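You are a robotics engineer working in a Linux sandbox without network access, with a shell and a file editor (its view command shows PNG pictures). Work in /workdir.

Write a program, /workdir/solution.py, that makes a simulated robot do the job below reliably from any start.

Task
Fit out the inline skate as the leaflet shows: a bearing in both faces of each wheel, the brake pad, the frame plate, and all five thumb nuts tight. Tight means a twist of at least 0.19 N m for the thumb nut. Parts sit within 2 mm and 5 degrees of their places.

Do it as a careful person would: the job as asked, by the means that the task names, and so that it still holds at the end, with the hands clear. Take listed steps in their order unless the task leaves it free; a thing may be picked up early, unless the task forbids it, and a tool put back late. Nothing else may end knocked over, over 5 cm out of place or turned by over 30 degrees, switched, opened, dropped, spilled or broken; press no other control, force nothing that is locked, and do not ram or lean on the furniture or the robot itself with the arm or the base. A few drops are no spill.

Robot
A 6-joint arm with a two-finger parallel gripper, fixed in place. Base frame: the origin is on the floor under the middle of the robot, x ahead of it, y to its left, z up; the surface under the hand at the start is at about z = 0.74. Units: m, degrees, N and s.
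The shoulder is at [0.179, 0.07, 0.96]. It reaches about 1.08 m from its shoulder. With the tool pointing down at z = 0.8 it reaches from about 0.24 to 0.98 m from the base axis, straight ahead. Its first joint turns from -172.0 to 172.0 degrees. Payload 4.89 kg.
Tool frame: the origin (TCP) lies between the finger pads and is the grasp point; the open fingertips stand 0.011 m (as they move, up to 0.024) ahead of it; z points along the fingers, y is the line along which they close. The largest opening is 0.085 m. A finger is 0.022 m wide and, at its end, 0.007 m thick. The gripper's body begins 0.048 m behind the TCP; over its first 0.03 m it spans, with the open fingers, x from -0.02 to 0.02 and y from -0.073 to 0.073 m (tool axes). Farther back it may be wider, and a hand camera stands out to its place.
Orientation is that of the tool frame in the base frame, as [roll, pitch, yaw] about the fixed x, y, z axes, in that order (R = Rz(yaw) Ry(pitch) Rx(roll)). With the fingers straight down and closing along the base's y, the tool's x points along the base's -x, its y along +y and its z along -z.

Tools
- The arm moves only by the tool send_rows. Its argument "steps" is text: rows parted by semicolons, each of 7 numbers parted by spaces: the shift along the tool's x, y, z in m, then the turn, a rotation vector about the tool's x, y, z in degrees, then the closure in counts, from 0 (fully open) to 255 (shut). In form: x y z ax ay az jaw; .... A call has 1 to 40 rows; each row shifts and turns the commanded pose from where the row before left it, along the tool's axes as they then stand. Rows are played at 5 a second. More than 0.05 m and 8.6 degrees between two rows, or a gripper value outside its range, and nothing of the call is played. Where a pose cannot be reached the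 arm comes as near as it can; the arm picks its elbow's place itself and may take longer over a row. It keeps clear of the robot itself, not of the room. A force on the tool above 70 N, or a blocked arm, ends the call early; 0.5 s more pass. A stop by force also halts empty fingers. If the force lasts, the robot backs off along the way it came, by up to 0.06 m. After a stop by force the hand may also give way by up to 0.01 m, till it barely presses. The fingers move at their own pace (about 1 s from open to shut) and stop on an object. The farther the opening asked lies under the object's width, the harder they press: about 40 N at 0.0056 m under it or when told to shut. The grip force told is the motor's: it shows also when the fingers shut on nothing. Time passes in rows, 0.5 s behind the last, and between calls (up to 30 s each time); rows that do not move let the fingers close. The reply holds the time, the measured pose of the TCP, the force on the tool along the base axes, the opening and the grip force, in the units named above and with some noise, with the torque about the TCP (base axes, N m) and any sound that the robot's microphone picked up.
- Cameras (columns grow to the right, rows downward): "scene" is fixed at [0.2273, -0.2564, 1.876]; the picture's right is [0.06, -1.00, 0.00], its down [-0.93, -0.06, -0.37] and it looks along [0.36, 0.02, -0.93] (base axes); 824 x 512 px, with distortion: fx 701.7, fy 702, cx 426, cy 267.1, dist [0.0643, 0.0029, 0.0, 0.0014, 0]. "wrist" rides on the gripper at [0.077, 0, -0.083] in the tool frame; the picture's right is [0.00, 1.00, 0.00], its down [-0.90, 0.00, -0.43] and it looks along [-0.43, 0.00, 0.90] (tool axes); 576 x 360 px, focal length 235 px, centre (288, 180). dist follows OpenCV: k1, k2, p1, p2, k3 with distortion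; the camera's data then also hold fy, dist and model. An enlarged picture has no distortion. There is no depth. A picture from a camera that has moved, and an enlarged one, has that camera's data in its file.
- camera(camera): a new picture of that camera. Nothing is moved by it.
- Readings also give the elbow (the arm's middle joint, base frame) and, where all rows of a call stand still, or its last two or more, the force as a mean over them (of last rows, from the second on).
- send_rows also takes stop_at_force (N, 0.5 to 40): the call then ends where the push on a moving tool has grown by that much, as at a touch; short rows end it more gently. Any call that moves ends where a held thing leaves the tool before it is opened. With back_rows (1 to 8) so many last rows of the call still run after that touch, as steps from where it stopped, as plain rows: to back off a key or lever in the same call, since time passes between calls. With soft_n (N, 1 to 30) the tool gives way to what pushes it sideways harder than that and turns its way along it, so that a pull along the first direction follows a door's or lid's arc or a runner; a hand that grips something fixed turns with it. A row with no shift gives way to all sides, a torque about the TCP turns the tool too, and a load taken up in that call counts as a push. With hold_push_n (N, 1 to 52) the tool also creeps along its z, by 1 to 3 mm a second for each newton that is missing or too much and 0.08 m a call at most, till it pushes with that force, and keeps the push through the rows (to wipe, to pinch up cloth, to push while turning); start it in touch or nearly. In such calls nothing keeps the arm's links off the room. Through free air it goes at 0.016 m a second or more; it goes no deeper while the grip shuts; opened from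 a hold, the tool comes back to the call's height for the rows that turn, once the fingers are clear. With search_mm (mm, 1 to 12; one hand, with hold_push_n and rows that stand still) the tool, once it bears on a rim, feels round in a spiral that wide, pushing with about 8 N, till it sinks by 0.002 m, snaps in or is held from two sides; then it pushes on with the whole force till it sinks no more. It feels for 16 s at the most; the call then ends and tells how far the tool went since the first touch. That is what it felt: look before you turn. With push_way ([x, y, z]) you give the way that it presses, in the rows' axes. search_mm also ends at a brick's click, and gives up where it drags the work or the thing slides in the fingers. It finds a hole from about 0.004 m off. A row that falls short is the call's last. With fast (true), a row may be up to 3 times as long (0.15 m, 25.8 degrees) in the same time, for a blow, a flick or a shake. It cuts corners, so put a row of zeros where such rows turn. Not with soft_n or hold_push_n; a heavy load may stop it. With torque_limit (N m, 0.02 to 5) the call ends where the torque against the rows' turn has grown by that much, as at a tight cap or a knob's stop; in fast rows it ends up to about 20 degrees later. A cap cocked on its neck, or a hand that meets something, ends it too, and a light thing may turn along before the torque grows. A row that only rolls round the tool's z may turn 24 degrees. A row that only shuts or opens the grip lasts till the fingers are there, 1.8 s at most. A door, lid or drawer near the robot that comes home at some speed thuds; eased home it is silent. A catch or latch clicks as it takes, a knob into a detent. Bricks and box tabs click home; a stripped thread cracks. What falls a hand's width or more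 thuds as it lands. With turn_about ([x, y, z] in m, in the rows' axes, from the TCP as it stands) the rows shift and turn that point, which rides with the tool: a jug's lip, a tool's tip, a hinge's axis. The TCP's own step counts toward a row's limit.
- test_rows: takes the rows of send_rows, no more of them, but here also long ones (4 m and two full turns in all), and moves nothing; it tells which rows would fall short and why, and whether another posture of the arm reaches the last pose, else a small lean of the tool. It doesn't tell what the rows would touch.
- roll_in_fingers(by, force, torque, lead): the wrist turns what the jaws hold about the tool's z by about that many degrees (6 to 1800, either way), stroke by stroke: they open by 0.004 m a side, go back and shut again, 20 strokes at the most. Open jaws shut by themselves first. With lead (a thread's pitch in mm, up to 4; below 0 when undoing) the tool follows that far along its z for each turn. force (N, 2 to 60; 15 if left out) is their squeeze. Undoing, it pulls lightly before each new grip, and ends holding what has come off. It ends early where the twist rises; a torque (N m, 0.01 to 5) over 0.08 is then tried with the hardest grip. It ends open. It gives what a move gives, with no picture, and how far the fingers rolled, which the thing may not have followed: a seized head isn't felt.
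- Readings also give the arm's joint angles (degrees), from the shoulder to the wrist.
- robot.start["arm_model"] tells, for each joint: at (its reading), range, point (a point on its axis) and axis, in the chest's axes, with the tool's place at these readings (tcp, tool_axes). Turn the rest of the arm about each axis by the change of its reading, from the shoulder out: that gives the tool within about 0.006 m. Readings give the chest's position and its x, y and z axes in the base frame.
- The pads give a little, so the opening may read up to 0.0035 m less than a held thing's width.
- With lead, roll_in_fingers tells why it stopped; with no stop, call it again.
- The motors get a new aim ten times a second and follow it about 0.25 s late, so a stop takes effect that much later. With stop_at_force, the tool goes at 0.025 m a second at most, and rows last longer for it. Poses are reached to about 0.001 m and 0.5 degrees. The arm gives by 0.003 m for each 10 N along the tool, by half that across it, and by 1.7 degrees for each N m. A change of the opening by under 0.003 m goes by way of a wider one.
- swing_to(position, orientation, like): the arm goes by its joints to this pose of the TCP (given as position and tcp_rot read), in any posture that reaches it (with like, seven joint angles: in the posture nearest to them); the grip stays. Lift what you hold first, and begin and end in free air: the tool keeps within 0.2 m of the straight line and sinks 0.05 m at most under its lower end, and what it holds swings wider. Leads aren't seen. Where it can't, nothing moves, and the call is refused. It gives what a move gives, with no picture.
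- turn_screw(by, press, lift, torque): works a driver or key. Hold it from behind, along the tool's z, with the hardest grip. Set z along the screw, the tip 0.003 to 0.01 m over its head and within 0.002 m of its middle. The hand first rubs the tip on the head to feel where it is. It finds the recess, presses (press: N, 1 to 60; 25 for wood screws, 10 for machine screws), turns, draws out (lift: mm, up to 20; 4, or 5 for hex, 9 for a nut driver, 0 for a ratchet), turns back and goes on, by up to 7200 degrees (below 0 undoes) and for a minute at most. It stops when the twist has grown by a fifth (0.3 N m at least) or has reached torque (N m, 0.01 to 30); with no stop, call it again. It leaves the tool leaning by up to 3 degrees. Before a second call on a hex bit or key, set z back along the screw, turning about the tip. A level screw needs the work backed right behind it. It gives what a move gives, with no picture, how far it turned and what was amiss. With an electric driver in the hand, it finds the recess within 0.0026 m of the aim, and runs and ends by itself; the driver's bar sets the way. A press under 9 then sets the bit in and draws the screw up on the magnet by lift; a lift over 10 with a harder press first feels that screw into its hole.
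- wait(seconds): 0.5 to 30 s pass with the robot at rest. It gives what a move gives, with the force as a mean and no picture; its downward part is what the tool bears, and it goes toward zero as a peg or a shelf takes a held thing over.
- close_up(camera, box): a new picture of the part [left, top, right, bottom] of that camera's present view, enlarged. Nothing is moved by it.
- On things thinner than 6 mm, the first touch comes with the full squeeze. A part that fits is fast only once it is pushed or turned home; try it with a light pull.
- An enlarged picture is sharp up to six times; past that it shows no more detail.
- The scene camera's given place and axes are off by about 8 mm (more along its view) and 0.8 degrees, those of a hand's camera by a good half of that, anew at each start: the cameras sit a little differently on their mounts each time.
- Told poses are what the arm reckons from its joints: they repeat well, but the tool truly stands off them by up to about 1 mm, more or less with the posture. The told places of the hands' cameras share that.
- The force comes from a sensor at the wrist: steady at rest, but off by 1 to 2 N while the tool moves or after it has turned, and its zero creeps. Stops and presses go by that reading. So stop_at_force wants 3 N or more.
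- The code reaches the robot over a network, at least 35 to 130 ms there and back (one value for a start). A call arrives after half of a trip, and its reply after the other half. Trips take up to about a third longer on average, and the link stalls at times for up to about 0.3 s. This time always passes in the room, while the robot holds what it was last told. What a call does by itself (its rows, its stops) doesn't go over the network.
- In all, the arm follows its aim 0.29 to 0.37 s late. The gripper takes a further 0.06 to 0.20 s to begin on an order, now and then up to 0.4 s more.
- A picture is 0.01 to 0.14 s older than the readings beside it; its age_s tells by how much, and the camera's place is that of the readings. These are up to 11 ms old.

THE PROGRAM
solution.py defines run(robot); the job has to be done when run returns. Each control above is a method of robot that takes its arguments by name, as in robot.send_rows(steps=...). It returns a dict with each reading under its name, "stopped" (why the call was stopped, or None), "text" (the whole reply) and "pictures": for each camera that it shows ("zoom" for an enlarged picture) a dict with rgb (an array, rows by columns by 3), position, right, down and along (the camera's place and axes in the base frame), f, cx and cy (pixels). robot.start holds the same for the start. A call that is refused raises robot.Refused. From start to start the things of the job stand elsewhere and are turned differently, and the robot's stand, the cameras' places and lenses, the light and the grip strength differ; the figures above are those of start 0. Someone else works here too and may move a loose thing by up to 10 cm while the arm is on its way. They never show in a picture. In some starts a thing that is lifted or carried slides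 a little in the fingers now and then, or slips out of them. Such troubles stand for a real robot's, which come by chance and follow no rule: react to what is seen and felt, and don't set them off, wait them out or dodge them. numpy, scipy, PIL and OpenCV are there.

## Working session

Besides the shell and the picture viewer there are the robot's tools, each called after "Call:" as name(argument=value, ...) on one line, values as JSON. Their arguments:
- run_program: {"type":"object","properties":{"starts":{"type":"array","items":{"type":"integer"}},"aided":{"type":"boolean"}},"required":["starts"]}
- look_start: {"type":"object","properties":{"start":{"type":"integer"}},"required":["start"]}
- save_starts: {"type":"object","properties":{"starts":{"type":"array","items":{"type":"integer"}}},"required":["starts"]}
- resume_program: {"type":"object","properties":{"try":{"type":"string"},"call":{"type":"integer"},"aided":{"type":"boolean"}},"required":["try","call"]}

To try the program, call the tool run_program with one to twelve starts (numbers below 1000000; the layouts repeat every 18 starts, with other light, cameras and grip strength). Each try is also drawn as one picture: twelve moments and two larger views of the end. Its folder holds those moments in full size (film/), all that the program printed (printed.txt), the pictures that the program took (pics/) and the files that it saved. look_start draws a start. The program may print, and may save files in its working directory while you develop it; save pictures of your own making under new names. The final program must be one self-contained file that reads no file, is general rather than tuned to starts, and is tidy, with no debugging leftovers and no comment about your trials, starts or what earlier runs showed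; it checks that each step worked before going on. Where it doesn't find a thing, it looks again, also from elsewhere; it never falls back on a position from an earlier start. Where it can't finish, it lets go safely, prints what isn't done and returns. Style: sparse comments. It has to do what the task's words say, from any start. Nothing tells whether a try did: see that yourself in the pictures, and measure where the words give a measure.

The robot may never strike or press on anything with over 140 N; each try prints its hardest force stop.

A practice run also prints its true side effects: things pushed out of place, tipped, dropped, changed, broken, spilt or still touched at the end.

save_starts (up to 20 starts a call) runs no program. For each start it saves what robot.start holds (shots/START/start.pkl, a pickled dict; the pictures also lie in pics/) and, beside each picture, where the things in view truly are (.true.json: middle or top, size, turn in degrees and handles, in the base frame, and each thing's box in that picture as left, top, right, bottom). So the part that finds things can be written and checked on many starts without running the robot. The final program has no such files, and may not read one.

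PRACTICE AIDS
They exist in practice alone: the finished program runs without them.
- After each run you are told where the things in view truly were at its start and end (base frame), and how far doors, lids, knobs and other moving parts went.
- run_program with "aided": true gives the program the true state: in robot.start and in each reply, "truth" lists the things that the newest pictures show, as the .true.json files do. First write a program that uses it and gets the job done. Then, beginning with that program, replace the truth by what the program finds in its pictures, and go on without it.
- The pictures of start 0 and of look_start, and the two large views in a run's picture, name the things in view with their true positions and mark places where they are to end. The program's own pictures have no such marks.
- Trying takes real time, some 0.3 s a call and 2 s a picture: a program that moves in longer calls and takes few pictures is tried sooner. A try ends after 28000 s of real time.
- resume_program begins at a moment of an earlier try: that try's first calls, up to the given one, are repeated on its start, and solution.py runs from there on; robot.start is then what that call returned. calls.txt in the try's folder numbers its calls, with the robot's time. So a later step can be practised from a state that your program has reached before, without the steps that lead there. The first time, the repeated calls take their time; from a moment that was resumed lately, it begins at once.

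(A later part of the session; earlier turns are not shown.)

```bash
cd /workdir && cat src/d_room.py && sed -n 1,330p src/e_job.py
```

```text
class Room:
    """What stands fixed round the skate, and the poses and ways that keep clear of it."""

    def __init__(self, skate):
        self.skate = skate
        self.bare, self.elbow_room = np.zeros((0, 3)), np.zeros(0)
        self.solids = [(*low, *high, 0) for low, high in FIXTURES]     # boxes, widened in plan by a radius
        for stud in STUDS:
            self.add_round(stud, STUD_RADIUS, STUD_TIP)
        self.place_leaflet(-0.42, 0.1)

    def add_round(self, centre, radius, top):
        self.solids.append((*centre, *at_height(centre, top), radius))

    def add_plate(self):
        corner = np.array([PLATE_LENGTH / 2, PLATE_WIDTH / 2, 0])
        self.solids.append((*([0, PLATE_MIDDLE, 0] - corner), *([0, PLATE_MIDDLE, PLATE_TOP] + corner), 0))

    def place_leaflet(self, left, right):
        self.leaflet = left, right
        self.leaflet_slices = [(left, LEAFLET_FOOT + LEAFLET_SLOPE * z, z, right, 0.9, z + 0.011, 0)
                               for z in np.arange(0, LEAFLET_HEIGHT, 0.011)]

    @property
    def table(self):
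        return self.skate.origin[2]

    @property
    def facing(self):
        return self.skate.yaw + 90

    def measure_leaflet(self, view):
        """Finds the white leaflet's side edges against the blue partition."""
        x, z = np.meshgrid(np.arange(-0.5, 0.2, 2 * MM), np.linspace(0.17, 0.25, 9))
        rgb = view.sample(self.skate.to_base(np.stack([x, LEAFLET_FOOT + LEAFLET_SLOPE * z, z], -1)))
        warmth = np.nan_to_num(np.median(rgb[..., 0] / (rgb[..., 2] + 1), 0))
        white = warmth > np.mean(np.percentile(warmth, [15, 70]))
        left = x[0, np.convolve(white, np.ones(round(LEAFLET_WIDTH / (2 * MM))), "valid").argmax()]
        self.place_leaflet(left - 4 * MM, left + LEAFLET_WIDTH + 4 * MM)
        #D log("leaflet", self.leaflet, white.sum() * 2, np.percentile(warmth, [15, 70]))

    def measure_bare_table(self, views):
        """Notes where within easy reach there is room to put something down."""
        step = 0.01
        points = grid(self.skate.origin, 0.6, step)
        rgb = np.array([view.sample(points) for view in views])
        shade = rgb.mean(-1)
        bare = (~warm(rgb) & (shade > 0.5 * np.nanmedian(shade))).sum(0) > 0.5 * np.isfinite(shade).sum(0)
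        bare &= self.on_table(points) & (self.distance(points.reshape(-1, 3)).reshape(bare.shape) > 0.01)
        handy = bare & (flat_distance(points, FIRST_AXIS) < 0.87)
        self.bare, self.elbow_room = points[handy], ndimage.distance_transform_edt(bare)[handy] * step

    def on_table(self, points):
        local = self.skate.to_local(points)[..., :2]
        return ((local > TABLE_CORNERS[0]) & (local < TABLE_CORNERS[1])).all(-1)

    def may_be_loose(self, view, spot):
        """False for what is seen off the table, printed on the leaflet or sitting on a stud."""
        view, (x, y, z) = view.within(self.skate), self.skate.to_local(spot)
        sight = view.origin + np.linspace(0, 1, 200)[:, None] * ([x, y, z] - view.origin)
        behind = sight[sight[:, 1] > LEAFLET_FOOT + LEAFLET_SLOPE * sight[:, 2] - 0.01]
        printed = len(behind) and self.leaflet[0] - 0.01 < behind[0, 0] < self.leaflet[1] + 0.01
        over_frame = sight[(sight[:, 2] > FRAME_TOP) & (sight[:, 2] < STUD_TIP + 0.01)]
        on_stud = (flat_distance(over_frame[:, None], STUDS) < 0.012).any()
        return self.on_table(spot) and not printed and not on_stud

    def distance(self, points):
        solids = np.array(self.solids + self.leaflet_slices)
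        local = self.skate.to_local(points)[:, None]
        outside = np.maximum(solids[:, :3] - local, local - solids[:, 3:6])
        beside = np.linalg.norm(np.maximum(outside[..., :2], 0), axis=-1) + np.minimum(outside[..., :2].max(-1), 0)
        gaps = np.stack([beside - solids[:, 6], outside[..., 2]], -1)
        return (np.linalg.norm(np.maximum(gaps, 0), axis=-1) + np.minimum(gaps.max(-1), 0)).min(1)

    def clearance(self, pose, hand):
        """Least gap between the room and the arm, the hand or its load."""
        body = body_balls(pose)
        balls = np.r_[hand.balls(pose), body]
        return min((self.distance(balls[:, :3]) - balls[:, 3]).min(),
                   (body[:, 2] - body[:, 3]).min() - self.table - WHEEL.height)

    def clutter_gap(self, pose, hand, clutter):
        """Least gap to `clutter`, which marks in plan where things as tall as a wheel lie."""
        if not len(clutter):
            return np.inf
        balls = hand.balls(pose)
        above = np.maximum(balls[:, 2] - self.table - WHEEL.height, 0)
        return (np.hypot(flat_distance(balls[:, None, :3], clutter).min(1), above) - balls[:, 3]).min()

    def best(self, options, pose_of, cost_of, hand, clutter=(), enough=0.012):
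        """The option whose pose is reached with ease and leaves most room; costs count as lost room."""
        choice, worth = None, -np.inf
        for cost, option in sorted(((cost_of(*option), option) for option in options), key=lambda entry: entry[0]):
            if enough - cost <= worth:
                break
            pose = pose_of(*option)
            span = stretch(pose)
            if span > FULL_STRETCH or abs(wrist_roll(pose)) > 165:
                continue
            clear = self.clearance(pose, hand)
            room = min(clear, self.clutter_gap(pose, hand, clutter), enough)
            value = room - cost - 1.5 * max(span - EASY_STRETCH, 0)
            if clear > -2.5 * MM and value > worth:
                choice, worth = option, value
        if choice is None:
            #D log("NOTE out of reach")
            raise OutOfReach("it is out of reach")
        #D log("   best", np.array([o for o in choice if np.ndim(o) == 0]), "worth %.1f clear %.1f stretch %.3f roll %.0f" % (worth / MM, min(self.clearance(pose_of(*choice), hand), self.clutter_gap(pose_of(*choice), hand, clutter)) / MM, stretch(pose_of(*choice)), wrist_roll(pose_of(*choice))))
        return choice

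    def vantage(self, target, height, yaw, least_slant=6):
        """A pose that looks at `target` as steeply as reach and room allow."""
        def pose_of(swing, slant, rise):
            return viewpoint(target, yaw + swing, height + rise, slant, max(slant - 12, 0))

        def cost_of(swing, slant, rise):
            return (0.2 * slant + 0.03 * abs(swing)) * MM + 0.08 * rise

        options = [(swing, slant, rise) for swing in range(-60, 61, 20) for slant in range(least_slant, 55, 4)
                   for rise in (0, 0.05, 0.12)]
        return pose_of(*self.best(options, pose_of, cost_of, Hand(MAX_OPENING), enough=0.025))

    def in_clear(self, pose):
        """The pose, raised and drawn to the front as far as is needed to keep clear."""
        while self.clearance(within_reach(pose), Hand(0.06)) < 0.02 and pose.origin[2] < self.table + 0.5:
            pose = pose.shifted(0.01 * (UP - self.skate.axes[:, 1]))
        return within_reach(pose)

    def raised(self, pose, hand, height):
        balls = hand.balls(pose)
        return within_reach(pose.shifted(max(self.table + height - (balls[:, 2] - balls[:, 3]).min(), 0) * UP))

    def in_lane(self, pose, hand):
        """The pose, drawn to the strip of table in front of the skate."""
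        balls = hand.balls(pose)
        low = balls[balls[:, 2] < balls[:, 2].min() + 0.03]
        beyond = min((self.skate.to_local(low[:, :3])[:, 1] + low[:, 3]).max(), self.skate.to_local(pose.origin)[1] + 0.03)
        return within_reach(pose.shifted(-max(beyond - LANE_EDGE, 0) * self.skate.axes[:, 1]))

    def route(self, start, goal, hand):
        """Poses that lead to `goal`, and the least gap on the way.

        Loads go low along the table's front, where a part that slips out falls least and is easy to get.
        """
        ends = [(end.origin, self.clearance(end, hand)) for end in (start, goal)]
        tried = []
        for route in self.routes(start, goal, hand):
            poses = [pose for a, b in zip([start] + route, route) for pose in poses_between(a, b, 0.015)]
            gaps = np.array([self.clearance(pose, hand) for pose in poses])
            wanted = [min(0.014, *(gap + 0.2 * np.linalg.norm(pose.origin - end) for end, gap in ends)) for pose in poses]
            tried.append(((wanted - gaps).max(), route, gaps.min()))
            if tried[-1][0] < 2 * MM:
                break
        #D len(tried) > 1 and log("   route", len(tried), "short %.1f gap %.1f" % (min(t[0] for t in tried) / MM, min(tried, key=lambda t: t[0])[2] / MM), "load" if hand.load is not None else "")
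        return min(tried, key=lambda entry: entry[0])[1:]

    def routes(self, start, goal, hand):
        empty = hand.load is None
        if empty:
            yield [goal]
        for retreat in (0, 0.07, 0.14):
            leave, arrive = (within_reach(end.shifted(-retreat * (end.tilt < 170) * end.axes[:, 2])) for end in (start, goal))
            for height in CARRY_HEIGHTS:
                first, last = self.raised(leave, hand, height), self.raised(arrive, hand, height)
                near = flat_distance(first.origin, last.origin) < 0.2 and abs(first.origin[2] - last.origin[2]) < 0.03
                if empty or near:
                    yield [leave, first, last, arrive, goal]
                into, before = self.in_lane(first, hand), self.in_lane(last, hand)
                below = self.raised(Frame(at_height(before.origin, self.table), before.axes), hand, height)
                yield [leave, first, into, before if empty else below, before, last, arrive, goal]
@dataclass
class Held:
    kind: Kind      # None for the frame plate
    grip: Frame     # the part's frame, counted in the tool's
    source: Frame   # where it lay

    @property
    def width(self):
        return self.kind.width if self.kind else PLATE_WIDTH

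    def tool_for(self, place):
        return place @ self.grip.inverse()

    def balls(self):
        if self.kind:
            radius = self.kind.height / 2
            centres = (self.width / 2 - radius) * heading(np.arange(0, 360, 45.0)) + radius * UP
        else:
            radius = PLATE_THICKNESS / 2
            centres = np.array([(x * PLATE_LENGTH, PLATE_MIDDLE + y * PLATE_WIDTH, -radius)
                                for x in np.linspace(-0.49, 0.49, 13) for y in (-0.44, 0.44)])
        return np.c_[self.grip.to_base(centres), np.full(len(centres), radius)]


def grasp_pose(kind, part, yaw, lean, on_peg):
    """Tool pose that grips a round part across its rim."""
    axes = down(yaw, lean)
    outward = -axes[:, 0] * (1 if lean >= 0 else -1)
    middle = part.to_base(kind.middle * UP)
    foot = at_height(middle, part.origin[2] - kind.reach(part.axes[:, 2], -UP))
    if lean:
        slope = np.radians(abs(lean))
        overlap = min(FINGER_HALF_WIDTH * np.cos(slope), 3.5 * MM / np.tan(slope))
        corner = foot + 1.5 * MM * UP - overlap * at_height(outward, 0) / np.cos(slope)
        tips = corner + FINGER_HALF_WIDTH * outward
    elif part.tilt:
        tips = at_height(middle, max(middle[2] - 5 * MM, foot[2] + 1.5 * MM))
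    else:
        tips = foot + (kind.tips if on_peg else max(kind.tips, 1.5 * MM)) * UP + kind.offset * outward
    return Frame(tips - fingertip_length(kind.width) * axes[:, 2], axes)


def clutter_round(view, centre, half=0.08):
    points = grid(centre, half, 2 * MM)
    return points[ndimage.binary_opening(warm(view.sample(points)))]


class Job:
    def __init__(self, robot):
        self.arm = Arm(robot)
        self.room = None
        self.overview = []
        self.loose = {kind: [] for kind in KINDS}
        self.held = None

    # Moving

    def check_grip(self):
        if self.held and not self.arm.holds(self.held.width):
            self.held = None
            raise Slipped("it slipped out of the fingers")

    @property
    def hand(self):
        if self.held:
            return Hand(self.held.width, self.held.balls())
        return Hand(max(self.arm.opening, self.arm.asked_opening))

    def travel(self, goal):
        """Goes to a pose; by feel where the way is tight or has been blocked."""
        arm = self.arm
        for margin in (2 * MM, np.inf):
            route, gap = self.room.route(arm.aim, goal, self.hand)
            if gap < margin:
                #D log("NOTE by feel", gap / MM)
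                blocked = any(arm.feel(pose, force=12) for pose in route)
            else:
                blocked = not arm.move(*route, step=0.03 if self.held else 0.045)
            if not blocked and 2.5 * MM < arm.misses(goal) < 0.03:
                arm.move(goal)
            self.check_grip()
            if arm.misses(goal) < 5 * MM:
                return
            arm.back_off(0.03)
        raise Trouble("the arm is blocked")

    def let_go(self, opening, distance):
        self.arm.grip(opening)
        self.held = None
        self.arm.back_off(distance)

    # Getting to know the bench

    def find_skate(self):
        arm = self.arm
        arm.set_opening(0)
        arm.move(arm.aim.shifted(max(TABLE + 0.41 - arm.aim.origin[2], 0) * UP))
        for radius in (0.58, 0.48):
            for yaw in (-20, -45, 5, 30, -70):
                arm.move(viewpoint(at_height(FIRST_AXIS + radius * heading(yaw), TABLE), yaw, 0.52, lean=-15))
                skate = skate_in(arm.look())
                if skate:
                    return skate
        raise Trouble("the skate was not found")

    def survey(self, height=0.5, rows=(0.0,), count=5):
        """Pictures of the whole table from above."""
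        room, views = self.room, []
        self.arm.set_opening(0)
        for y in rows:
            for x in np.linspace(-0.4, 0.4, count):
                self.travel(room.in_clear(viewpoint(room.skate.to_base([x, y, 0]), room.facing, height, lean=-8)))
                views.append(self.arm.look())
        return views

    def sightings(self, views, kind):
        """Places where the pictures show loose parts of this kind, the most often seen first."""
        groups = []
        for view in views:
            centre = at_height(view.origin, self.room.table + kind.height + PEG_TOP * (kind is BEARING))
            height = view.origin[2] - centre[2]
            for spot in spots(view, kind, centre, 1.1 * height, height / 280):
                if self.room.may_be_loose(view, spot):
                    near = [group for group in groups if flat_distance(group[0], spot) < 0.4 * kind.width + 0.012]
                    near[0].append(spot) if near else groups.append([spot])
        groups.sort(key=lambda group: (-min(len(group), 2), flat_distance(group[0], FIRST_AXIS)))
        return [np.median(group, 0) for group in groups]

    def read_overview(self, leaflet_view):
        for view in (leaflet_view, *self.overview):
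            view.set_mount(self.arm.mount)
        self.room.measure_leaflet(leaflet_view)
        self.room.measure_bare_table(self.overview)
        self.loose = {kind: self.sightings(self.overview, kind) for kind in KINDS}
        #D [log("loose", k.name, np.array([self.room.skate.to_local(p)[:2] for p in self.loose[k]]).T / MM) for k in KINDS]; log("bare", len(self.room.bare))

    def bare_spots(self, near, radius):
        """Places on the table with so much free room round them, the nearest first."""
        points = self.room.bare[self.room.elbow_room > radius]
        for kind in KINDS:
            for place in self.loose[kind]:
                points = points[flat_distance(points, place) > radius + kind.width / 2]
        if not len(points):
            raise Trouble("there is no free place on the table")
        return points[np.argsort(flat_distance(points, near))]

    def touch_table(self):
        arm, room = self.arm, self.room
        arm.set_opening(0)
        for spot in self.bare_spots(room.skate.origin, 0.04)[::15][:4]:
            pose = Frame(spot + fingertip_length(0) * UP, down(room.facing))
            self.travel(pose.shifted(0.045 * UP))
            arm.feel(pose.shifted(6 * MM * UP)) or arm.feel(pose.shifted(-6 * MM * UP), force=5, step=MM)
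            rise = arm.pose.origin[2] - pose.origin[2]
            #D log("table", rise / MM)
            arm.back_off(0.045)
            if abs(rise) < 5 * MM:
                room.skate = room.skate.shifted(rise * UP)
                return
        raise Trouble("the table was not felt")

    def calibrate(self):
        """Finds how the wrist camera sits on its mount, from the rack of bearings."""
        arm, room = self.arm, self.room
        for rise in (0, 0.02, 0.04):
            bearings = self.loose[BEARING]
            if len(bearings) >= 4:
                rack = at_height(np.median(bearings, 0), room.table + PEG_TOP + BEARING.height)
                arm.set_opening(MAX_OPENING)
                views = []
                for yaw, height, slant in ((-90, 0.28, 20), (0, 0.28, 5), (90, 0.28, 20),
                                           (90, 0.14, 25), (0, 0.14, 25), (-90, 0.14, 25)):
                    self.travel(room.in_clear(viewpoint(rack, room.facing + yaw, height + rise, slant)))
                    views.append(arm.look(rack, height / 0.14))
                mount = fit_mount(views, rack[2])
                if mount is not None:
                    arm.mount = mount
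                    return
            self.loose[BEARING] = self.sightings(self.survey(0.4), BEARING)
        raise Trouble("the bearings were not found")

    def measure_studs(self):
        """Refines the skate's frame from the collars of the studs, each seen from straight above."""
        arm, room = self.arm, self.room
        for height in (0.19, 0.22, 0.17):
            seen, shift = {}, np.zeros(3)
            for i, stud in enumerate(STUDS):
                nominal = room.skate.to_base(stud + COLLAR_TOP * UP)
                for _ in range(3):
                    self.travel(viewpoint(nominal + shift, room.facing, height).shifted(-self.camera_error()))
                    view = arm.look(nominal + shift, 4)
                    centre, _ = match_circle(view, nominal + shift, COLLAR_EDGES, 6 * MM if seen else 0.018)
                    circle = fit_circle(view, centre, COLLAR_EDGES)
                    shift = (circle.centre if circle else centre) - nominal
                    #D log("stud", i, circle, shift / MM, flat_distance(nominal + shift, view.origin) / MM)
                    if circle and flat_distance(circle.centre, view.origin) < 4 * MM:
                        seen[i] = circle.centre
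                        break
            if len(seen) >= 4:
                skate, misfit = fit_level_frame(STUDS[list(seen)], list(seen.values()), room.table)
                #D log("skate", skate.origin / MM, skate.yaw, misfit / MM)
                if misfit < 0.7 * MM:
                    room.skate = skate
                    return
        raise Trouble("the studs were not found")

    def camera_error(self):
        return down(self.room.facing) @ CAMERA_AXES @ self.arm.mount[:3]

    def learn_bench(self):
        room = self.room = Room(self.find_skate())
        self.travel(viewpoint(room.skate.to_base([-0.15, -0.1, 0]), room.facing, 0.5, lean=30))
        leaflet_view = self.arm.look()
        room.measure_leaflet(leaflet_view)
        self.overview = self.survey()
        room.skate = skate_in(self.overview[2]) or room.skate
        self.read_overview(leaflet_view)
        self.touch_table()
        self.calibrate()
        for view in self.overview:
            view.set_mount(self.arm.mount)
        skate = skate_in(self.overview[2]) or room.skate
        room.skate = Frame(at_height(skate.origin, room.table), skate.axes)
        self.measure_studs()
        self.read_overview(leaflet_view)

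    # Finding and taking round parts

    def measure(self, kind, guess, levels, zoom):
        """The underside of the part whose top is seen at `guess`, if it stands upright on one of `levels`."""
        view = self.arm.look(guess, zoom)
        tops = self.room.table + kind.height + np.array(levels)
        circle = find_face(view, kind, [view.in_line(guess, z) for z in tops], 8 * MM)
        #D log("   measure", kind.name, circle and (circle.centre / MM, round(circle.scale, 4), round(circle.spread / MM, 3), by_size(view, circle)[2] / MM - self.room.table / MM - kind.height / MM))
        if circle is None:
            return None
        top = tops[abs(tops - by_size(view, circle)[2]).argmin()]
        if abs(top - by_size(view, circle)[2]) > 0.06 * (view.origin[2] - top):
            return None
        return Frame(view.in_line(circle.centre, top) - kind.height * UP, np.eye(3))

    def inspect(self, kind, spot, view):
        """The frame of the part that `view` shows at `spot`, however it lies."""
        arm, room = self.arm, self.room
        guesses = np.array([view.in_line(spot, room.table + z) for z in np.arange(0.005, 0.11, 0.005)])
        steep, views = room.vantage(spot, 0.22, azimuth(spot)), []
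        arm.set_opening(MAX_OPENING)
        for way in (-80, 180, 80):
            self.travel(room.in_clear(steep.shifted(0.13 * heading(azimuth(spot) + way))))
            views.append(arm.look(guesses[6], 3))
        part = fit_solid(views, kind, guesses)
        if part and not part.tilt:
            level = min(LEVELS, key=lambda level: abs(room.table + level - part.origin[2]))
            if abs(room.table + level - part.origin[2]) < 2.5 * MM:
                return Frame(at_height(part.origin, room.table + level), part.axes)
        return part

    def locate(self, kind):
        """Looks closely at the next loose part of this kind; its frame and a picture of its surroundings."""
        arm, room = self.arm, self.room
        for search in (None, {}, dict(height=0.34, rows=(-0.06, 0.13), count=7)):
            if search is not None:
                self.loose[kind] = self.sightings(self.survey(**search), kind)
            for _ in range(len(self.loose[kind]) + 3):
                if not self.loose[kind]:
                    break
                guess = self.loose[kind].pop(0)
                arm.set_opening(kind.width + 0.016)
                self.travel(room.vantage(guess, 0.22, azimuth(guess), 22 if kind is NUT else 6))
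                view = arm.look()
                seen = sorted(self.sightings([view], kind), key=lambda spot: flat_distance(spot, guess))
                there = bool(seen) and flat_distance(seen[0], guess) < 0.03
                part = self.measure(kind, seen[0] if there else guess, LEVELS, 4)
                if part is None and there:
                    part = self.inspect(kind, seen[0], view)
                if part and room.may_be_loose(view, part.to_base(kind.middle * UP)):
                    self.loose[kind] = [p for p in self.loose[kind] if flat_distance(p, part.origin) > 0.7 * kind.width]
                    return part, view
                self.note_strays(kind, [spot for spot in seen if 0.03 < flat_distance(spot, guess) < 0.15])
        raise Trouble(f"no {kind.name} was found")

    def note_strays(self, kind, places):
        """Puts those of the places that are new first in line; True if there were any."""
        known = self.loose[kind]
        strays = [place for place in places if all(flat_distance(place, other) > 0.015 for other in known)]
        #D log("strays", kind.name, [self.room.skate.to_local(p) / MM for p in strays])
        self.loose[kind] = strays + known
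        return bool(strays)

    def look_for_stray(self, kind):
        """After a part got away: looks under the hand, then over the whole table."""
        self.arm.set_opening(MAX_OPENING)
        below = at_height(self.arm.pose.origin, self.room.table)
        self.travel(self.room.vantage(below, 0.32, azimuth(below)))
        if not self.note_strays(kind, self.sightings([self.arm.look()], kind)):
            self.note_strays(kind, self.sightings(self.survey(0.4), kind))

    def clutter_near(self, kind, part, view):
        """What else lies on the table round a part, in plan."""
        middle = part.to_base(kind.middle * UP)
        if middle[2] - self.room.table > kind.width / 2 + 5 * MM or not part.tilt and part.origin[2] - self.room.table > 5 * MM:
            return np.zeros((0, 3))
        z = self.room.table + 8 * MM
        clutter = clutter_round(view, at_height(middle, z), 0.08 if flat_distance(middle, FIRST_AXIS) < 0.95 else 0.15)
        own = [view.in_line(part.to_base(height * UP), z) for height in np.linspace(0, kind.height, 5)]
        return clutter[flat_distance(clutter[:, None], own).min(1) > kind.width / 2 + (7 if part.tilt else 3) * MM]

    def plan_grasp(self, kind, part, clutter, swing):
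        """Yaw and lean of the tool. A part that lies wrong is taken so that it can be put down turned."""
        room, far = self.room, azimuth(part.origin)
        upside_down, aslant = part.tilt > 160, 0 < part.tilt <= 160
        across = angle_of(-part.axes[:, 2])

        def pose_of(yaw, lean):
            return grasp_pose(kind, part, yaw, lean, self.on_peg(part))

        def cost_of(yaw, lean):
            if upside_down:
                return (8 * (lean not in (LEANS[0], LEANS[-1])) + 0.01 * abs(wrap(yaw - far - swing))) * MM
            if aslant:
                return (0.2 * abs(lean) + 0.1 * abs(wrap(2 * (yaw - across))) + 0.02 * abs(wrap(yaw - across))) * MM
            if lean:
                return (9 + 0.15 * abs(lean) + 2 * (lean < 0) + 0.01 * abs(wrap(2 * (yaw - far)))) * MM
            return 0.02 * MM * abs(wrap(yaw - room.facing - kind.yaw - swing))

        if aslant:
            play = 10 if part.tilt > 35 else 45
            yaws = [across + flip + yaw for flip in (0, 180) for yaw in range(-play, play + 1, 5)]
        else:
            yaws = [room.facing + yaw for yaw in range(-180, 180, 5)]
```

```bash
cd /workdir && sed -n 330,755p src/e_job.py
```

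```text
            yaws = [room.facing + yaw for yaw in range(-180, 180, 5)]
        options = [(yaw, lean) for yaw in yaws for lean in LEANS if abs(lean) != 3]
        return room.best(options, pose_of, cost_of, Hand(kind.width + 0.016), clutter)

    def on_peg(self, part):
        return abs(part.origin[2] - self.room.table - PEG_TOP) < MM

    def draw_nearer(self, kind, part, clutter):
        """Sets the corner of a fingertip in the part's bore and drags it toward the robot."""
        arm, room = self.arm, self.room
        middle = part.to_base(kind.middle * UP)
        top = at_height(middle, part.origin[2] + kind.reach(part.axes[:, 2], UP))
        hand, rolls = (Hand(0.072), (3, 10, 20)) if kind is WHEEL else (Hand(0.03), (35, 45, 55))

        def pose_of(yaw, lean, roll):
            axes = down(azimuth(top) + yaw, lean) @ turn("z", roll)
            corners = fingertip_corners(hand.opening) @ axes.T
            hook = top - 0.06 * kind.width * (UP + heading(azimuth(top) + yaw))
            return Frame(hook - corners[corners[:, 2].argmin()], axes)

        def worth(pull):
            shifts = np.linspace(0.2, 1, 9)[:, None] * pull
            gaps = [room.distance(at_height(middle, room.table + 5 * MM) + shifts).min() - kind.width / 2,
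                    flat_distance((middle + shifts)[:, None], clutter).min(initial=1) - kind.width / 2,
                    min(room.clearance(pose.shifted(shift), hand) for shift in shifts)]
            return min(*gaps, 0.01) - 0.08 * flat_distance(middle + pull, FIRST_AXIS)

        options = [(yaw, lean, side * roll) for yaw in range(-42, 43, 3) for lean in range(36, 61, 3)
                   for roll in rolls for side in (-1, 1)]
        pose = pose_of(*room.best(options, pose_of, lambda yaw, lean, roll: 0.05 * MM * lean, hand, enough=0.015))
        pull = max((-length * heading(azimuth(top) + yaw) for length in (0.05, 0.09, 0.13) for yaw in range(-70, 71, 10)),
                   key=worth)
        #D log("drag", kind.name, room.skate.to_local(middle) / MM, pull @ room.skate.axes / MM, (worth(pull) + 0.08 * flat_distance(middle + pull, FIRST_AXIS)) / MM)
        away = 0.02 * UP + 0.015 * pull / np.linalg.norm(pull)
        arm.grip(hand.opening)
        self.travel(within_reach(pose.shifted(away)))
        if not arm.feel(pose.shifted(7 * MM * UP)) and arm.feel(pose.shifted(-0.012 * UP), force=4, step=1.5 * MM):
            arm.wipe(arm.aim.shifted(pull), 3)
            top = top + pull
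        arm.move(within_reach(arm.aim.shifted(away)), step=0.01)
        self.loose[kind].insert(0, top)

    def pick(self, kind):
        arm, before = self.arm, None
        for swing in (0, 0, 0, 60, -60, 90, 0):
            part, view = self.locate(kind)
            clutter = self.clutter_near(kind, part, view)
            try:
                yaw, lean = self.plan_grasp(kind, part, clutter, swing)
            except OutOfReach:
                self.draw_nearer(kind, part, clutter)
                continue
            pose, hover = grasp_pose(kind, part, yaw, lean, self.on_peg(part)), max(kind.height + 0.026, 0.04)
            arm.set_opening(kind.width + 0.016)
            self.travel(within_reach(pose.shifted(-hover * pose.axes[:, 2])))
            seen = part
            if not part.tilt:
                seen = self.measure(kind, part.to_base(kind.height * UP), [part.origin[2] - self.room.table], 3)
                #D log("   at hover", kind.name, part.origin / MM, seen and (seen.origin - part.origin) / MM)
                if seen is None and before and flat_distance(before.origin, part.origin) < 3 * MM:
                    seen = part
                seen = seen and Frame(seen.origin, turn("z", yaw))
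            if seen and flat_distance(seen.origin, part.origin) < 6 * MM:
                if self.grasp(kind, seen, grasp_pose(kind, seen, yaw, lean, self.on_peg(seen)), hover):
                    return
            before = part
            self.loose[kind].insert(0, at_height(part.origin, part.origin[2] + kind.height))
        raise Trouble(f"the {kind.name} could not be gripped")

    def grasp(self, kind, part, pose, hover):
        """Goes in from `hover` before the pose, grips and lifts; False if the part isn't caught."""
        arm = self.arm
        arm.move(within_reach(pose.shifted(-(hover - 0.012) * pose.axes[:, 2])))
        arm.feel(pose)
        if arm.misses(pose) < 4 * MM:
            arm.grip(kind.squeeze)
            if arm.holds(kind.width):
                self.held = Held(kind, Frame(arm.pose.origin, pose.axes).inverse() @ part, part)
                self.held.grip.origin[1] = 0
                #D log("   held", self.held.grip.origin / MM, "tilt %.0f" % part.tilt)
                arm.move(within_reach(arm.aim.shifted(0.025 * UP)), step=0.008)
                self.check_grip()
                return True
        #D log("NOTE not caught", arm.misses(pose) / MM, arm.opening)
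        self.let_go(kind.width + 0.016, hover)
        return False

    def set_down(self):
        """Puts the held round part on a free place, as upright as it can, first in line to be taken again."""
        arm, held, room, kind = self.arm, self.held, self.room, self.held.kind
        lean = max(LEANS, key=lambda lean: down(0, lean)[2] @ held.grip.axes[:, 2])

        def pose_of(spot, yaw):
            axes = down(yaw, lean)
            part = Frame(np.zeros(3), axes) @ held.grip
            lowest = min(part.origin[2] - kind.reach(part.axes[:, 2], -UP), (fingertip_corners(kind.width) @ axes[2]).min())
            return Frame(at_height(spot, room.table) - at_height(part.to_base(kind.middle * UP), lowest), axes)

        def cost_of(spot, yaw):
            swing = abs(wrist_roll(pose_of(spot, yaw)) - wrist_roll(arm.pose))
            return 0.03 * flat_distance(spot, arm.pose.origin) + 0.01 * MM * swing

        free = self.bare_spots(arm.pose.origin, kind.width / 2 + 0.035)
        for _ in range(4):
            options = [(spot, yaw) for spot in (*free[:120:6], *free[120::25]) for yaw in range(0, 360, 30)]
            spot, yaw = room.best(options, pose_of, cost_of, Hand(kind.width + 0.012), enough=0.02)
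            pose = pose_of(spot, yaw)
            self.travel(within_reach(pose.shifted(0.035 * UP)))
            arm.feel(pose.shifted(8 * MM * UP), force=5) or arm.feel(pose.shifted(-0.012 * UP), force=5, step=1.5 * MM)
            self.check_grip()
            #D log("   set down", spot / MM, "lean", lean, (arm.pose.origin - pose.origin) / MM)
            free = free[flat_distance(free, spot) > 0.06]
            if arm.pose.origin[2] < pose.origin[2] + 9 * MM or not len(free):
                break
        self.let_go(kind.width + 0.012, 0.05)
        self.loose[kind].insert(0, at_height(spot, room.table + kind.height))

    # Fitting round parts

    def check_hold(self):
        """Measures where the held round part sits in the fingers; False if it needs a new grip."""
        arm, held = self.arm, self.held
        kind = held.kind
        top = (arm.pose @ held.grip).to_base(kind.height * UP)
        view = arm.look(top, 2.6)
        guesses = [view.in_line(top, top[2] + z * MM) for z in (-5, 0, 5)]
        circle = find_face(view, kind, guesses, 7 * MM, oval=True)
        #D log("   in hand", kind.name, circle and ((view.in_line(circle.centre, top[2]) - top) @ arm.pose.axes / MM, (by_size(view, circle) - top) @ arm.pose.axes / MM, round(circle.squash, 3), round(circle.spread / MM, 3)))
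        if circle is None:
            return False
        slide = view.in_line(circle.centre, top[2]) - top
        if np.linalg.norm(slide) > 2 * MM or abs(by_size(view, circle)[2] - top[2]) > 4 * MM or abs(circle.squash) > 0.06:
            return False
        held.grip = held.grip.shifted(slide @ arm.pose.axes)
        return True

    def slide_on(self, seat):
        """Brings the held part down over its stud and lets it go; False if it is still held."""
        arm, held, room, kind = self.arm, self.held, self.room, seat.kind
        stud, axes = room.skate.to_base(STUDS[seat.stud]), turn("z", room.facing + kind.yaw)

        def pose_at(height, x=0, y=0):
            return held.tool_for(Frame(stud + height * UP + axes @ [x * MM, y * MM, 0], axes))

        if pose_at(0).tilt < 177:
            return False
        self.travel(pose_at(STUD_TIP + 0.012))
        overhang = held.grip.origin[2] - fingertip_length(kind.width)
        lowest = max(seat.top - kind.height + 3 * MM, seat.floor + 1.5 * MM - overhang)
        for x, y in ((0, 0), (0, 0), (0, 1), (0, -1), (1, 0), (-1, 0)):
            if not self.check_hold():
                return False
            arm.settle_at(pose_at(STUD_TIP + 3 * MM, x, y))
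            if not arm.feel(pose_at(STUD_TIP - 7 * MM, x, y), force=5, step=1.5 * MM):
                arm.feel(pose_at(lowest, x, y), force=5, step=3 * MM)
            depth = STUD_TIP - room.skate.to_local((arm.pose @ held.grip).origin)[2]
            #D log("   on stud", seat.name, x, y, "depth %.1f" % (depth / MM), room.skate.to_local((arm.pose @ held.grip).origin - stud + room.skate.origin) / MM)
            if depth > 2 * MM:
                self.let_go(kind.release, 0 if kind is NUT else depth + 0.012)
                return True
            arm.move(pose_at(STUD_TIP + 8 * MM), step=0.005)
            self.check_grip()
        return False

    def feel_top(self, local, top, opening, force, swing=0):
        """Presses with the fingertips at a place on the skate; how far above `top` they stop."""
        arm, room = self.arm, self.room
        pose = Frame(room.skate.to_base(local) + (top + fingertip_length(opening)) * UP, down(room.facing + swing))
        above = pose.shifted((max(STUD_TIP - top, 0.012) + 0.012) * UP)
        arm.set_opening(opening)
        if flat_distance(arm.pose.origin, above.origin) > 0.07:
            self.travel(above)
        arm.move(above)
        if abs(arm.opening - opening) > 2 * MM:
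            arm.grip(opening)
        if not arm.feel(pose.shifted(4 * MM * UP), force=force):
            arm.feel(pose.shifted(-5 * MM * UP), force=force, step=1.5 * MM)
        rise = arm.pose.origin[2] - pose.origin[2]
        #D log("   feel top", local / MM, "rise %.1f" % (rise / MM))
        arm.move(above, step=0.015)
        return rise

    def press_home(self, seat):
        """Presses the part down; False if it is not on its stud."""
        arm, room = self.arm, self.room
        for force, swing in ((6, 0), (12, 60), (20, -60), (25, 0)):
            rise = self.feel_top(STUDS[seat.stud], seat.top, seat.kind.astride, force, swing)
            if rise < 1.6 * MM:
                break
        else:
            raise Trouble(f"{seat.name} does not go home")
        if seat.top > seat.floor:
            return rise > -2.5 * MM
        place = room.skate.to_base(STUDS[seat.stud] + seat.top * UP)
        for height in (0.17, 0.21):
            self.travel(viewpoint(place, room.facing, height).shifted(-self.camera_error()))
            view = arm.look(place, 4)
            circle = find_circle(view, [place], seat.kind.edges, MM)
            #D log("   seen home", circle and ((by_size(view, circle) - place) / MM, circle.spread / MM))
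            if circle and abs(circle.scale - 1) < 0.04:
                return True
        return False

    def screw_down(self, seat):
        """Runs the nut on this stud down till it is tight; False if there is none."""
        arm, room = self.arm, self.room
        rise = self.feel_top(STUDS[seat.stud], seat.top, 0, 5)
        if rise < 3 * MM:
            return False
        for _ in range(3):
            tips = seat.top + rise - NUT.height + 3.5 * MM
            pose = Frame(room.skate.to_base(STUDS[seat.stud] + (tips + fingertip_length(0)) * UP), down(room.facing))
            arm.grip(NUT.release + 4 * MM)
            arm.settle_at(pose.shifted(0.016 * UP))
            tight, there = False, True
            if not arm.feel(pose):
                for _ in range(4):
                    seated, there = arm.roll(1800), arm.opening > NUT.width
                    if seated or not there or arm.pose.origin[2] < pose.origin[2] - rise - MM:
                        break
                tight = there and arm.tighten() > TIGHT_TWIST
            arm.back_off(0.03)
            if not there:
                return False
            rise = self.feel_top(STUDS[seat.stud], seat.top, 0, 5)
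            if tight and rise < 1.6 * MM:
                return True
        raise Trouble(f"{seat.name} does not run down tight")

    def fit(self, seat):
        #D log("=====", seat.name, STATE["calls"], self.arm.reply["time_s"])
        finish = self.screw_down if seat.kind is NUT else self.press_home
        for _ in range(12):
            try:
                self.pick(seat.kind)
                if not self.slide_on(seat):
                    self.set_down()
                    continue
                if seat.kind is NUT:
                    self.arm.back_off(0.025)
            except Slipped:
                #D log("SLIPPED")
                self.arm.back_off(0.03)
                if flat_distance(self.room.skate.to_local(self.arm.pose.origin), STUDS[seat.stud]) > 0.015:
                    self.look_for_stray(seat.kind)
                    continue
            if finish(seat):
                self.room.add_round(STUDS[seat.stud], seat.kind.width / 2, seat.top)
                return
            self.look_for_stray(seat.kind)
        raise Trouble(f"{seat.name} does not go on")

    # The frame plate

    def loose_plates(self, view, z):
        return [plate for plate in plates_in(view, z)
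                if self.room.on_table(plate.origin) and flat_distance(plate.origin, self.room.skate.origin) > 0.04]

    def locate_plate(self, guess):
        arm, room = self.arm, self.room
        z = room.table + REST_TOP + PLATE_THICKNESS
        for height in (None, 0.5, 0.42):
            views = self.overview if height is None else self.survey(height)
            bars = [bar.origin for view in views for bar in red_bars(view, z)
                    if room.on_table(bar.origin) and flat_distance(bar.origin, room.skate.origin) > 0.07]
            arm.set_opening(PLATE_WIDTH + 0.02)
            for middle in ([guess] if guess is not None and height is None else []) + bars[:1]:
                for _ in range(2):
                    self.travel(room.vantage(middle, 0.42, azimuth(middle)))
                    view = arm.look()
                    plates = self.loose_plates(view, z)
                    #D log("plates", plates, truth_near("plate", middle))
                    if plates:
                        return plates[0], view
                    middle = middle - 0.07 * heading(azimuth(middle))
        raise Trouble("the frame plate was not found")

    def pick_plate(self, guess):
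        arm, room = self.arm, self.room
        opening = PLATE_WIDTH + 0.018

        def pose_of(along, flip, lean):
            axes = down(plate.yaw + flip, lean)
            tips = plate.to_base([along, PLATE_MIDDLE, -PLATE_THICKNESS - 3 * MM])
            tips[2] = max(tips[2], room.table + 1.5 * MM + FINGER_HALF_WIDTH * abs(np.sin(np.radians(lean))))
            return Frame(tips - fingertip_length(PLATE_WIDTH) * axes[:, 2], axes)

        def cost_of(along, flip, lean):
            return 0.2 * abs(along - 8 * MM) + (flip / 30 + 0.5 * abs(lean)) * MM

        for _ in range(4):
            plate, view = self.locate_plate(guess)
            guess = plate.origin
            clutter = clutter_round(view, plate.origin - 6 * MM * UP)
            clutter = clutter[abs(plate.to_local(clutter)[:, 1] - PLATE_MIDDLE) > PLATE_WIDTH / 2 + 5 * MM]
            options = [(along * MM, flip, lean) for along in range(-16, 25, 4) for flip in (0, 180)
                       for lean in range(-21, 22, 3)]
            choice = room.best(options, pose_of, cost_of, Hand(opening), clutter, enough=6 * MM)
            pose = pose_of(*choice)
            arm.set_opening(opening)
            self.travel(within_reach(pose.shifted(-0.045 * pose.axes[:, 2])))
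            seen = fit_plate(arm.look(plate.origin - 5 * MM * plate.axes[:, 0], 1.4), plate)
            if seen is None:
                continue
            rest = min((0, REST_TOP), key=lambda level: abs(room.table + level + PLATE_THICKNESS - seen.origin[2]))
            if abs(room.table + rest + PLATE_THICKNESS - seen.origin[2]) < 3 * MM and abs(seen.axes[2, 0]) < 0.03:
                seen = Frame(at_height(seen.origin, room.table + rest + PLATE_THICKNESS), turn("z", seen.yaw))
            plate, pose = seen, None
            pose = pose_of(*choice)
            arm.move(within_reach(pose.shifted(-0.03 * pose.axes[:, 2])))
            arm.feel(pose)
            if arm.misses(pose) < 4 * MM:
                arm.grip(0)
                if arm.holds(PLATE_WIDTH):
                    self.held = Held(None, arm.pose.inverse() @ plate, plate)
                    #D log("   held plate", self.held.grip.origin / MM, Rotation.from_matrix(self.held.grip.axes).as_euler("xyz", degrees=True))
                    arm.move(within_reach(arm.aim.shifted(0.035 * UP)), step=0.008)
                    self.check_grip()
                    return
            self.let_go(opening, 0.045)
        raise Trouble("the frame plate could not be gripped")

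    def check_plate_hold(self):
        """Measures where the plate sits in the fingers; False if it needs a new grip."""
        arm, held = self.arm, self.held
        expected = arm.pose @ held.grip
        seen = fit_plate(arm.look(expected.origin + 0.02 * arm.pose.axes[:, 0], 1.15), expected)
        if seen is None:
            return False
        held.grip = arm.pose.inverse() @ seen
        tips = held.grip.to_local([0, 0, fingertip_length(PLATE_WIDTH)])
        #D log("   plate in hand", held.grip.origin / MM, Rotation.from_matrix(held.grip.axes).as_euler("xyz", degrees=True), tips / MM, truth_near("plate", seen.origin))
        return tips[2] > -PLATE_THICKNESS - 5 * MM

    def lay_plate(self):
        """Hangs the plate on the studs' tips, its far edge raised so that the finger clears the sole."""
        arm, held, room = self.arm, self.held, self.room

        def pose_at(height, roll, x=0, y=0):
            underside = room.skate @ Frame(np.array([x * MM, y * MM, height]), turn("x", roll))
            return held.tool_for(underside.shifted(PLATE_THICKNESS * underside.axes[:, 2]))

        self.travel(pose_at(0.13, 0))
        if not self.check_plate_hold():
            return False
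        arm.move(pose_at(0.115, PLATE_ROLL), pose_at(STUD_TIP + 0.012, PLATE_ROLL), step=0.01)
        for x, y in ((0, 0), (0, 1.2), (0, -1.2), (1.3, 0), (-1.3, 0)):
            self.check_grip()
            if not self.check_plate_hold():
                return False
            arm.settle_at(pose_at(STUD_TIP + 4 * MM, PLATE_ROLL, x, y))
            arm.feel(pose_at(STUD_TIP - 6 * MM, PLATE_ROLL, x, y), force=5, step=MM)
            underside = room.skate.to_local((arm.pose @ held.grip).to_base(-PLATE_THICKNESS * UP))
            #D log("   plate on studs", x, y, underside / MM, truth_near("plate", arm.pose.origin))
            if underside[2] < STUD_TIP - 0.5 * MM:
                self.let_go(PLATE_WIDTH + 6 * MM, 0.04)
                return True
            arm.move(pose_at(STUD_TIP + 0.01, PLATE_ROLL), step=0.005)
        return False

    def put_plate_back(self):
        pose = self.held.tool_for(self.held.source)
        self.travel(within_reach(pose.shifted(0.04 * UP)))
        self.arm.feel(pose.shifted(-4 * MM * UP), step=2 * MM)
        self.let_go(PLATE_WIDTH + 0.016, 0.05)

    def press_plate(self):
        """Presses along the row of holes till the plate lies on the wheels all along."""
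        for force in (8, 15, 25):
            rises = [self.feel_top(np.array([x, 2 * MM, 0]), PLATE_TOP, 0, force) for x in (-0.0285, -0.0905, 0.093)]
            if min(rises) < -3 * MM:
                return False
            if max(rises) < 1.6 * MM:
                return True
        return False

    def fit_frame_plate(self):
        #D log("===== plate", STATE["calls"], self.arm.reply["time_s"])
        guess = None
        for _ in range(5):
            try:
                self.pick_plate(guess)
                guess = self.held.source.origin
                if not self.lay_plate():
                    self.put_plate_back()
                    continue
            except Slipped:
                #D log("SLIPPED")
                self.arm.back_off(0.04)
                guess = at_height(self.arm.pose.origin, self.room.table)
                continue
            if self.press_plate():
                self.room.add_plate()
                return
        raise Trouble("the frame plate does not go on")

    # The whole job

    def withdraw(self):
        """Puts down what is held and leaves the hand well above the table."""
        arm = self.arm
        try:
            if self.held:
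                self.set_down() if self.held.kind else self.put_plate_back()
        except Trouble:
            arm.feel(arm.aim.shifted(-0.2 * UP), step=2 * MM)
            self.let_go(arm.opening + 0.01, 0.05)
        if self.room:
            self.travel(Frame(self.room.skate.to_base([0, -0.08, 0.28]), down(self.room.facing)))


def run(robot):
    job = Job(robot)
    steps = [(seat.name, job.fit, [seat]) for seat in UNDER_PLATE]
    steps += [("frame plate", job.fit_frame_plate, [])]
    steps += [(seat.name, job.fit, [seat]) for seat in OVER_PLATE]
    undone = [name for name, _, _ in steps]
    try:
        job.learn_bench()
        for name, step, arguments in steps:
            step(*arguments)
            undone.remove(name)
    except (Trouble, robot.Refused) as trouble:
        print(f"Stopped: {trouble}.")
    job.withdraw()
    print("Not done: " + ", ".join(undone) + "." if undone else "The skate is fitted out.")
```

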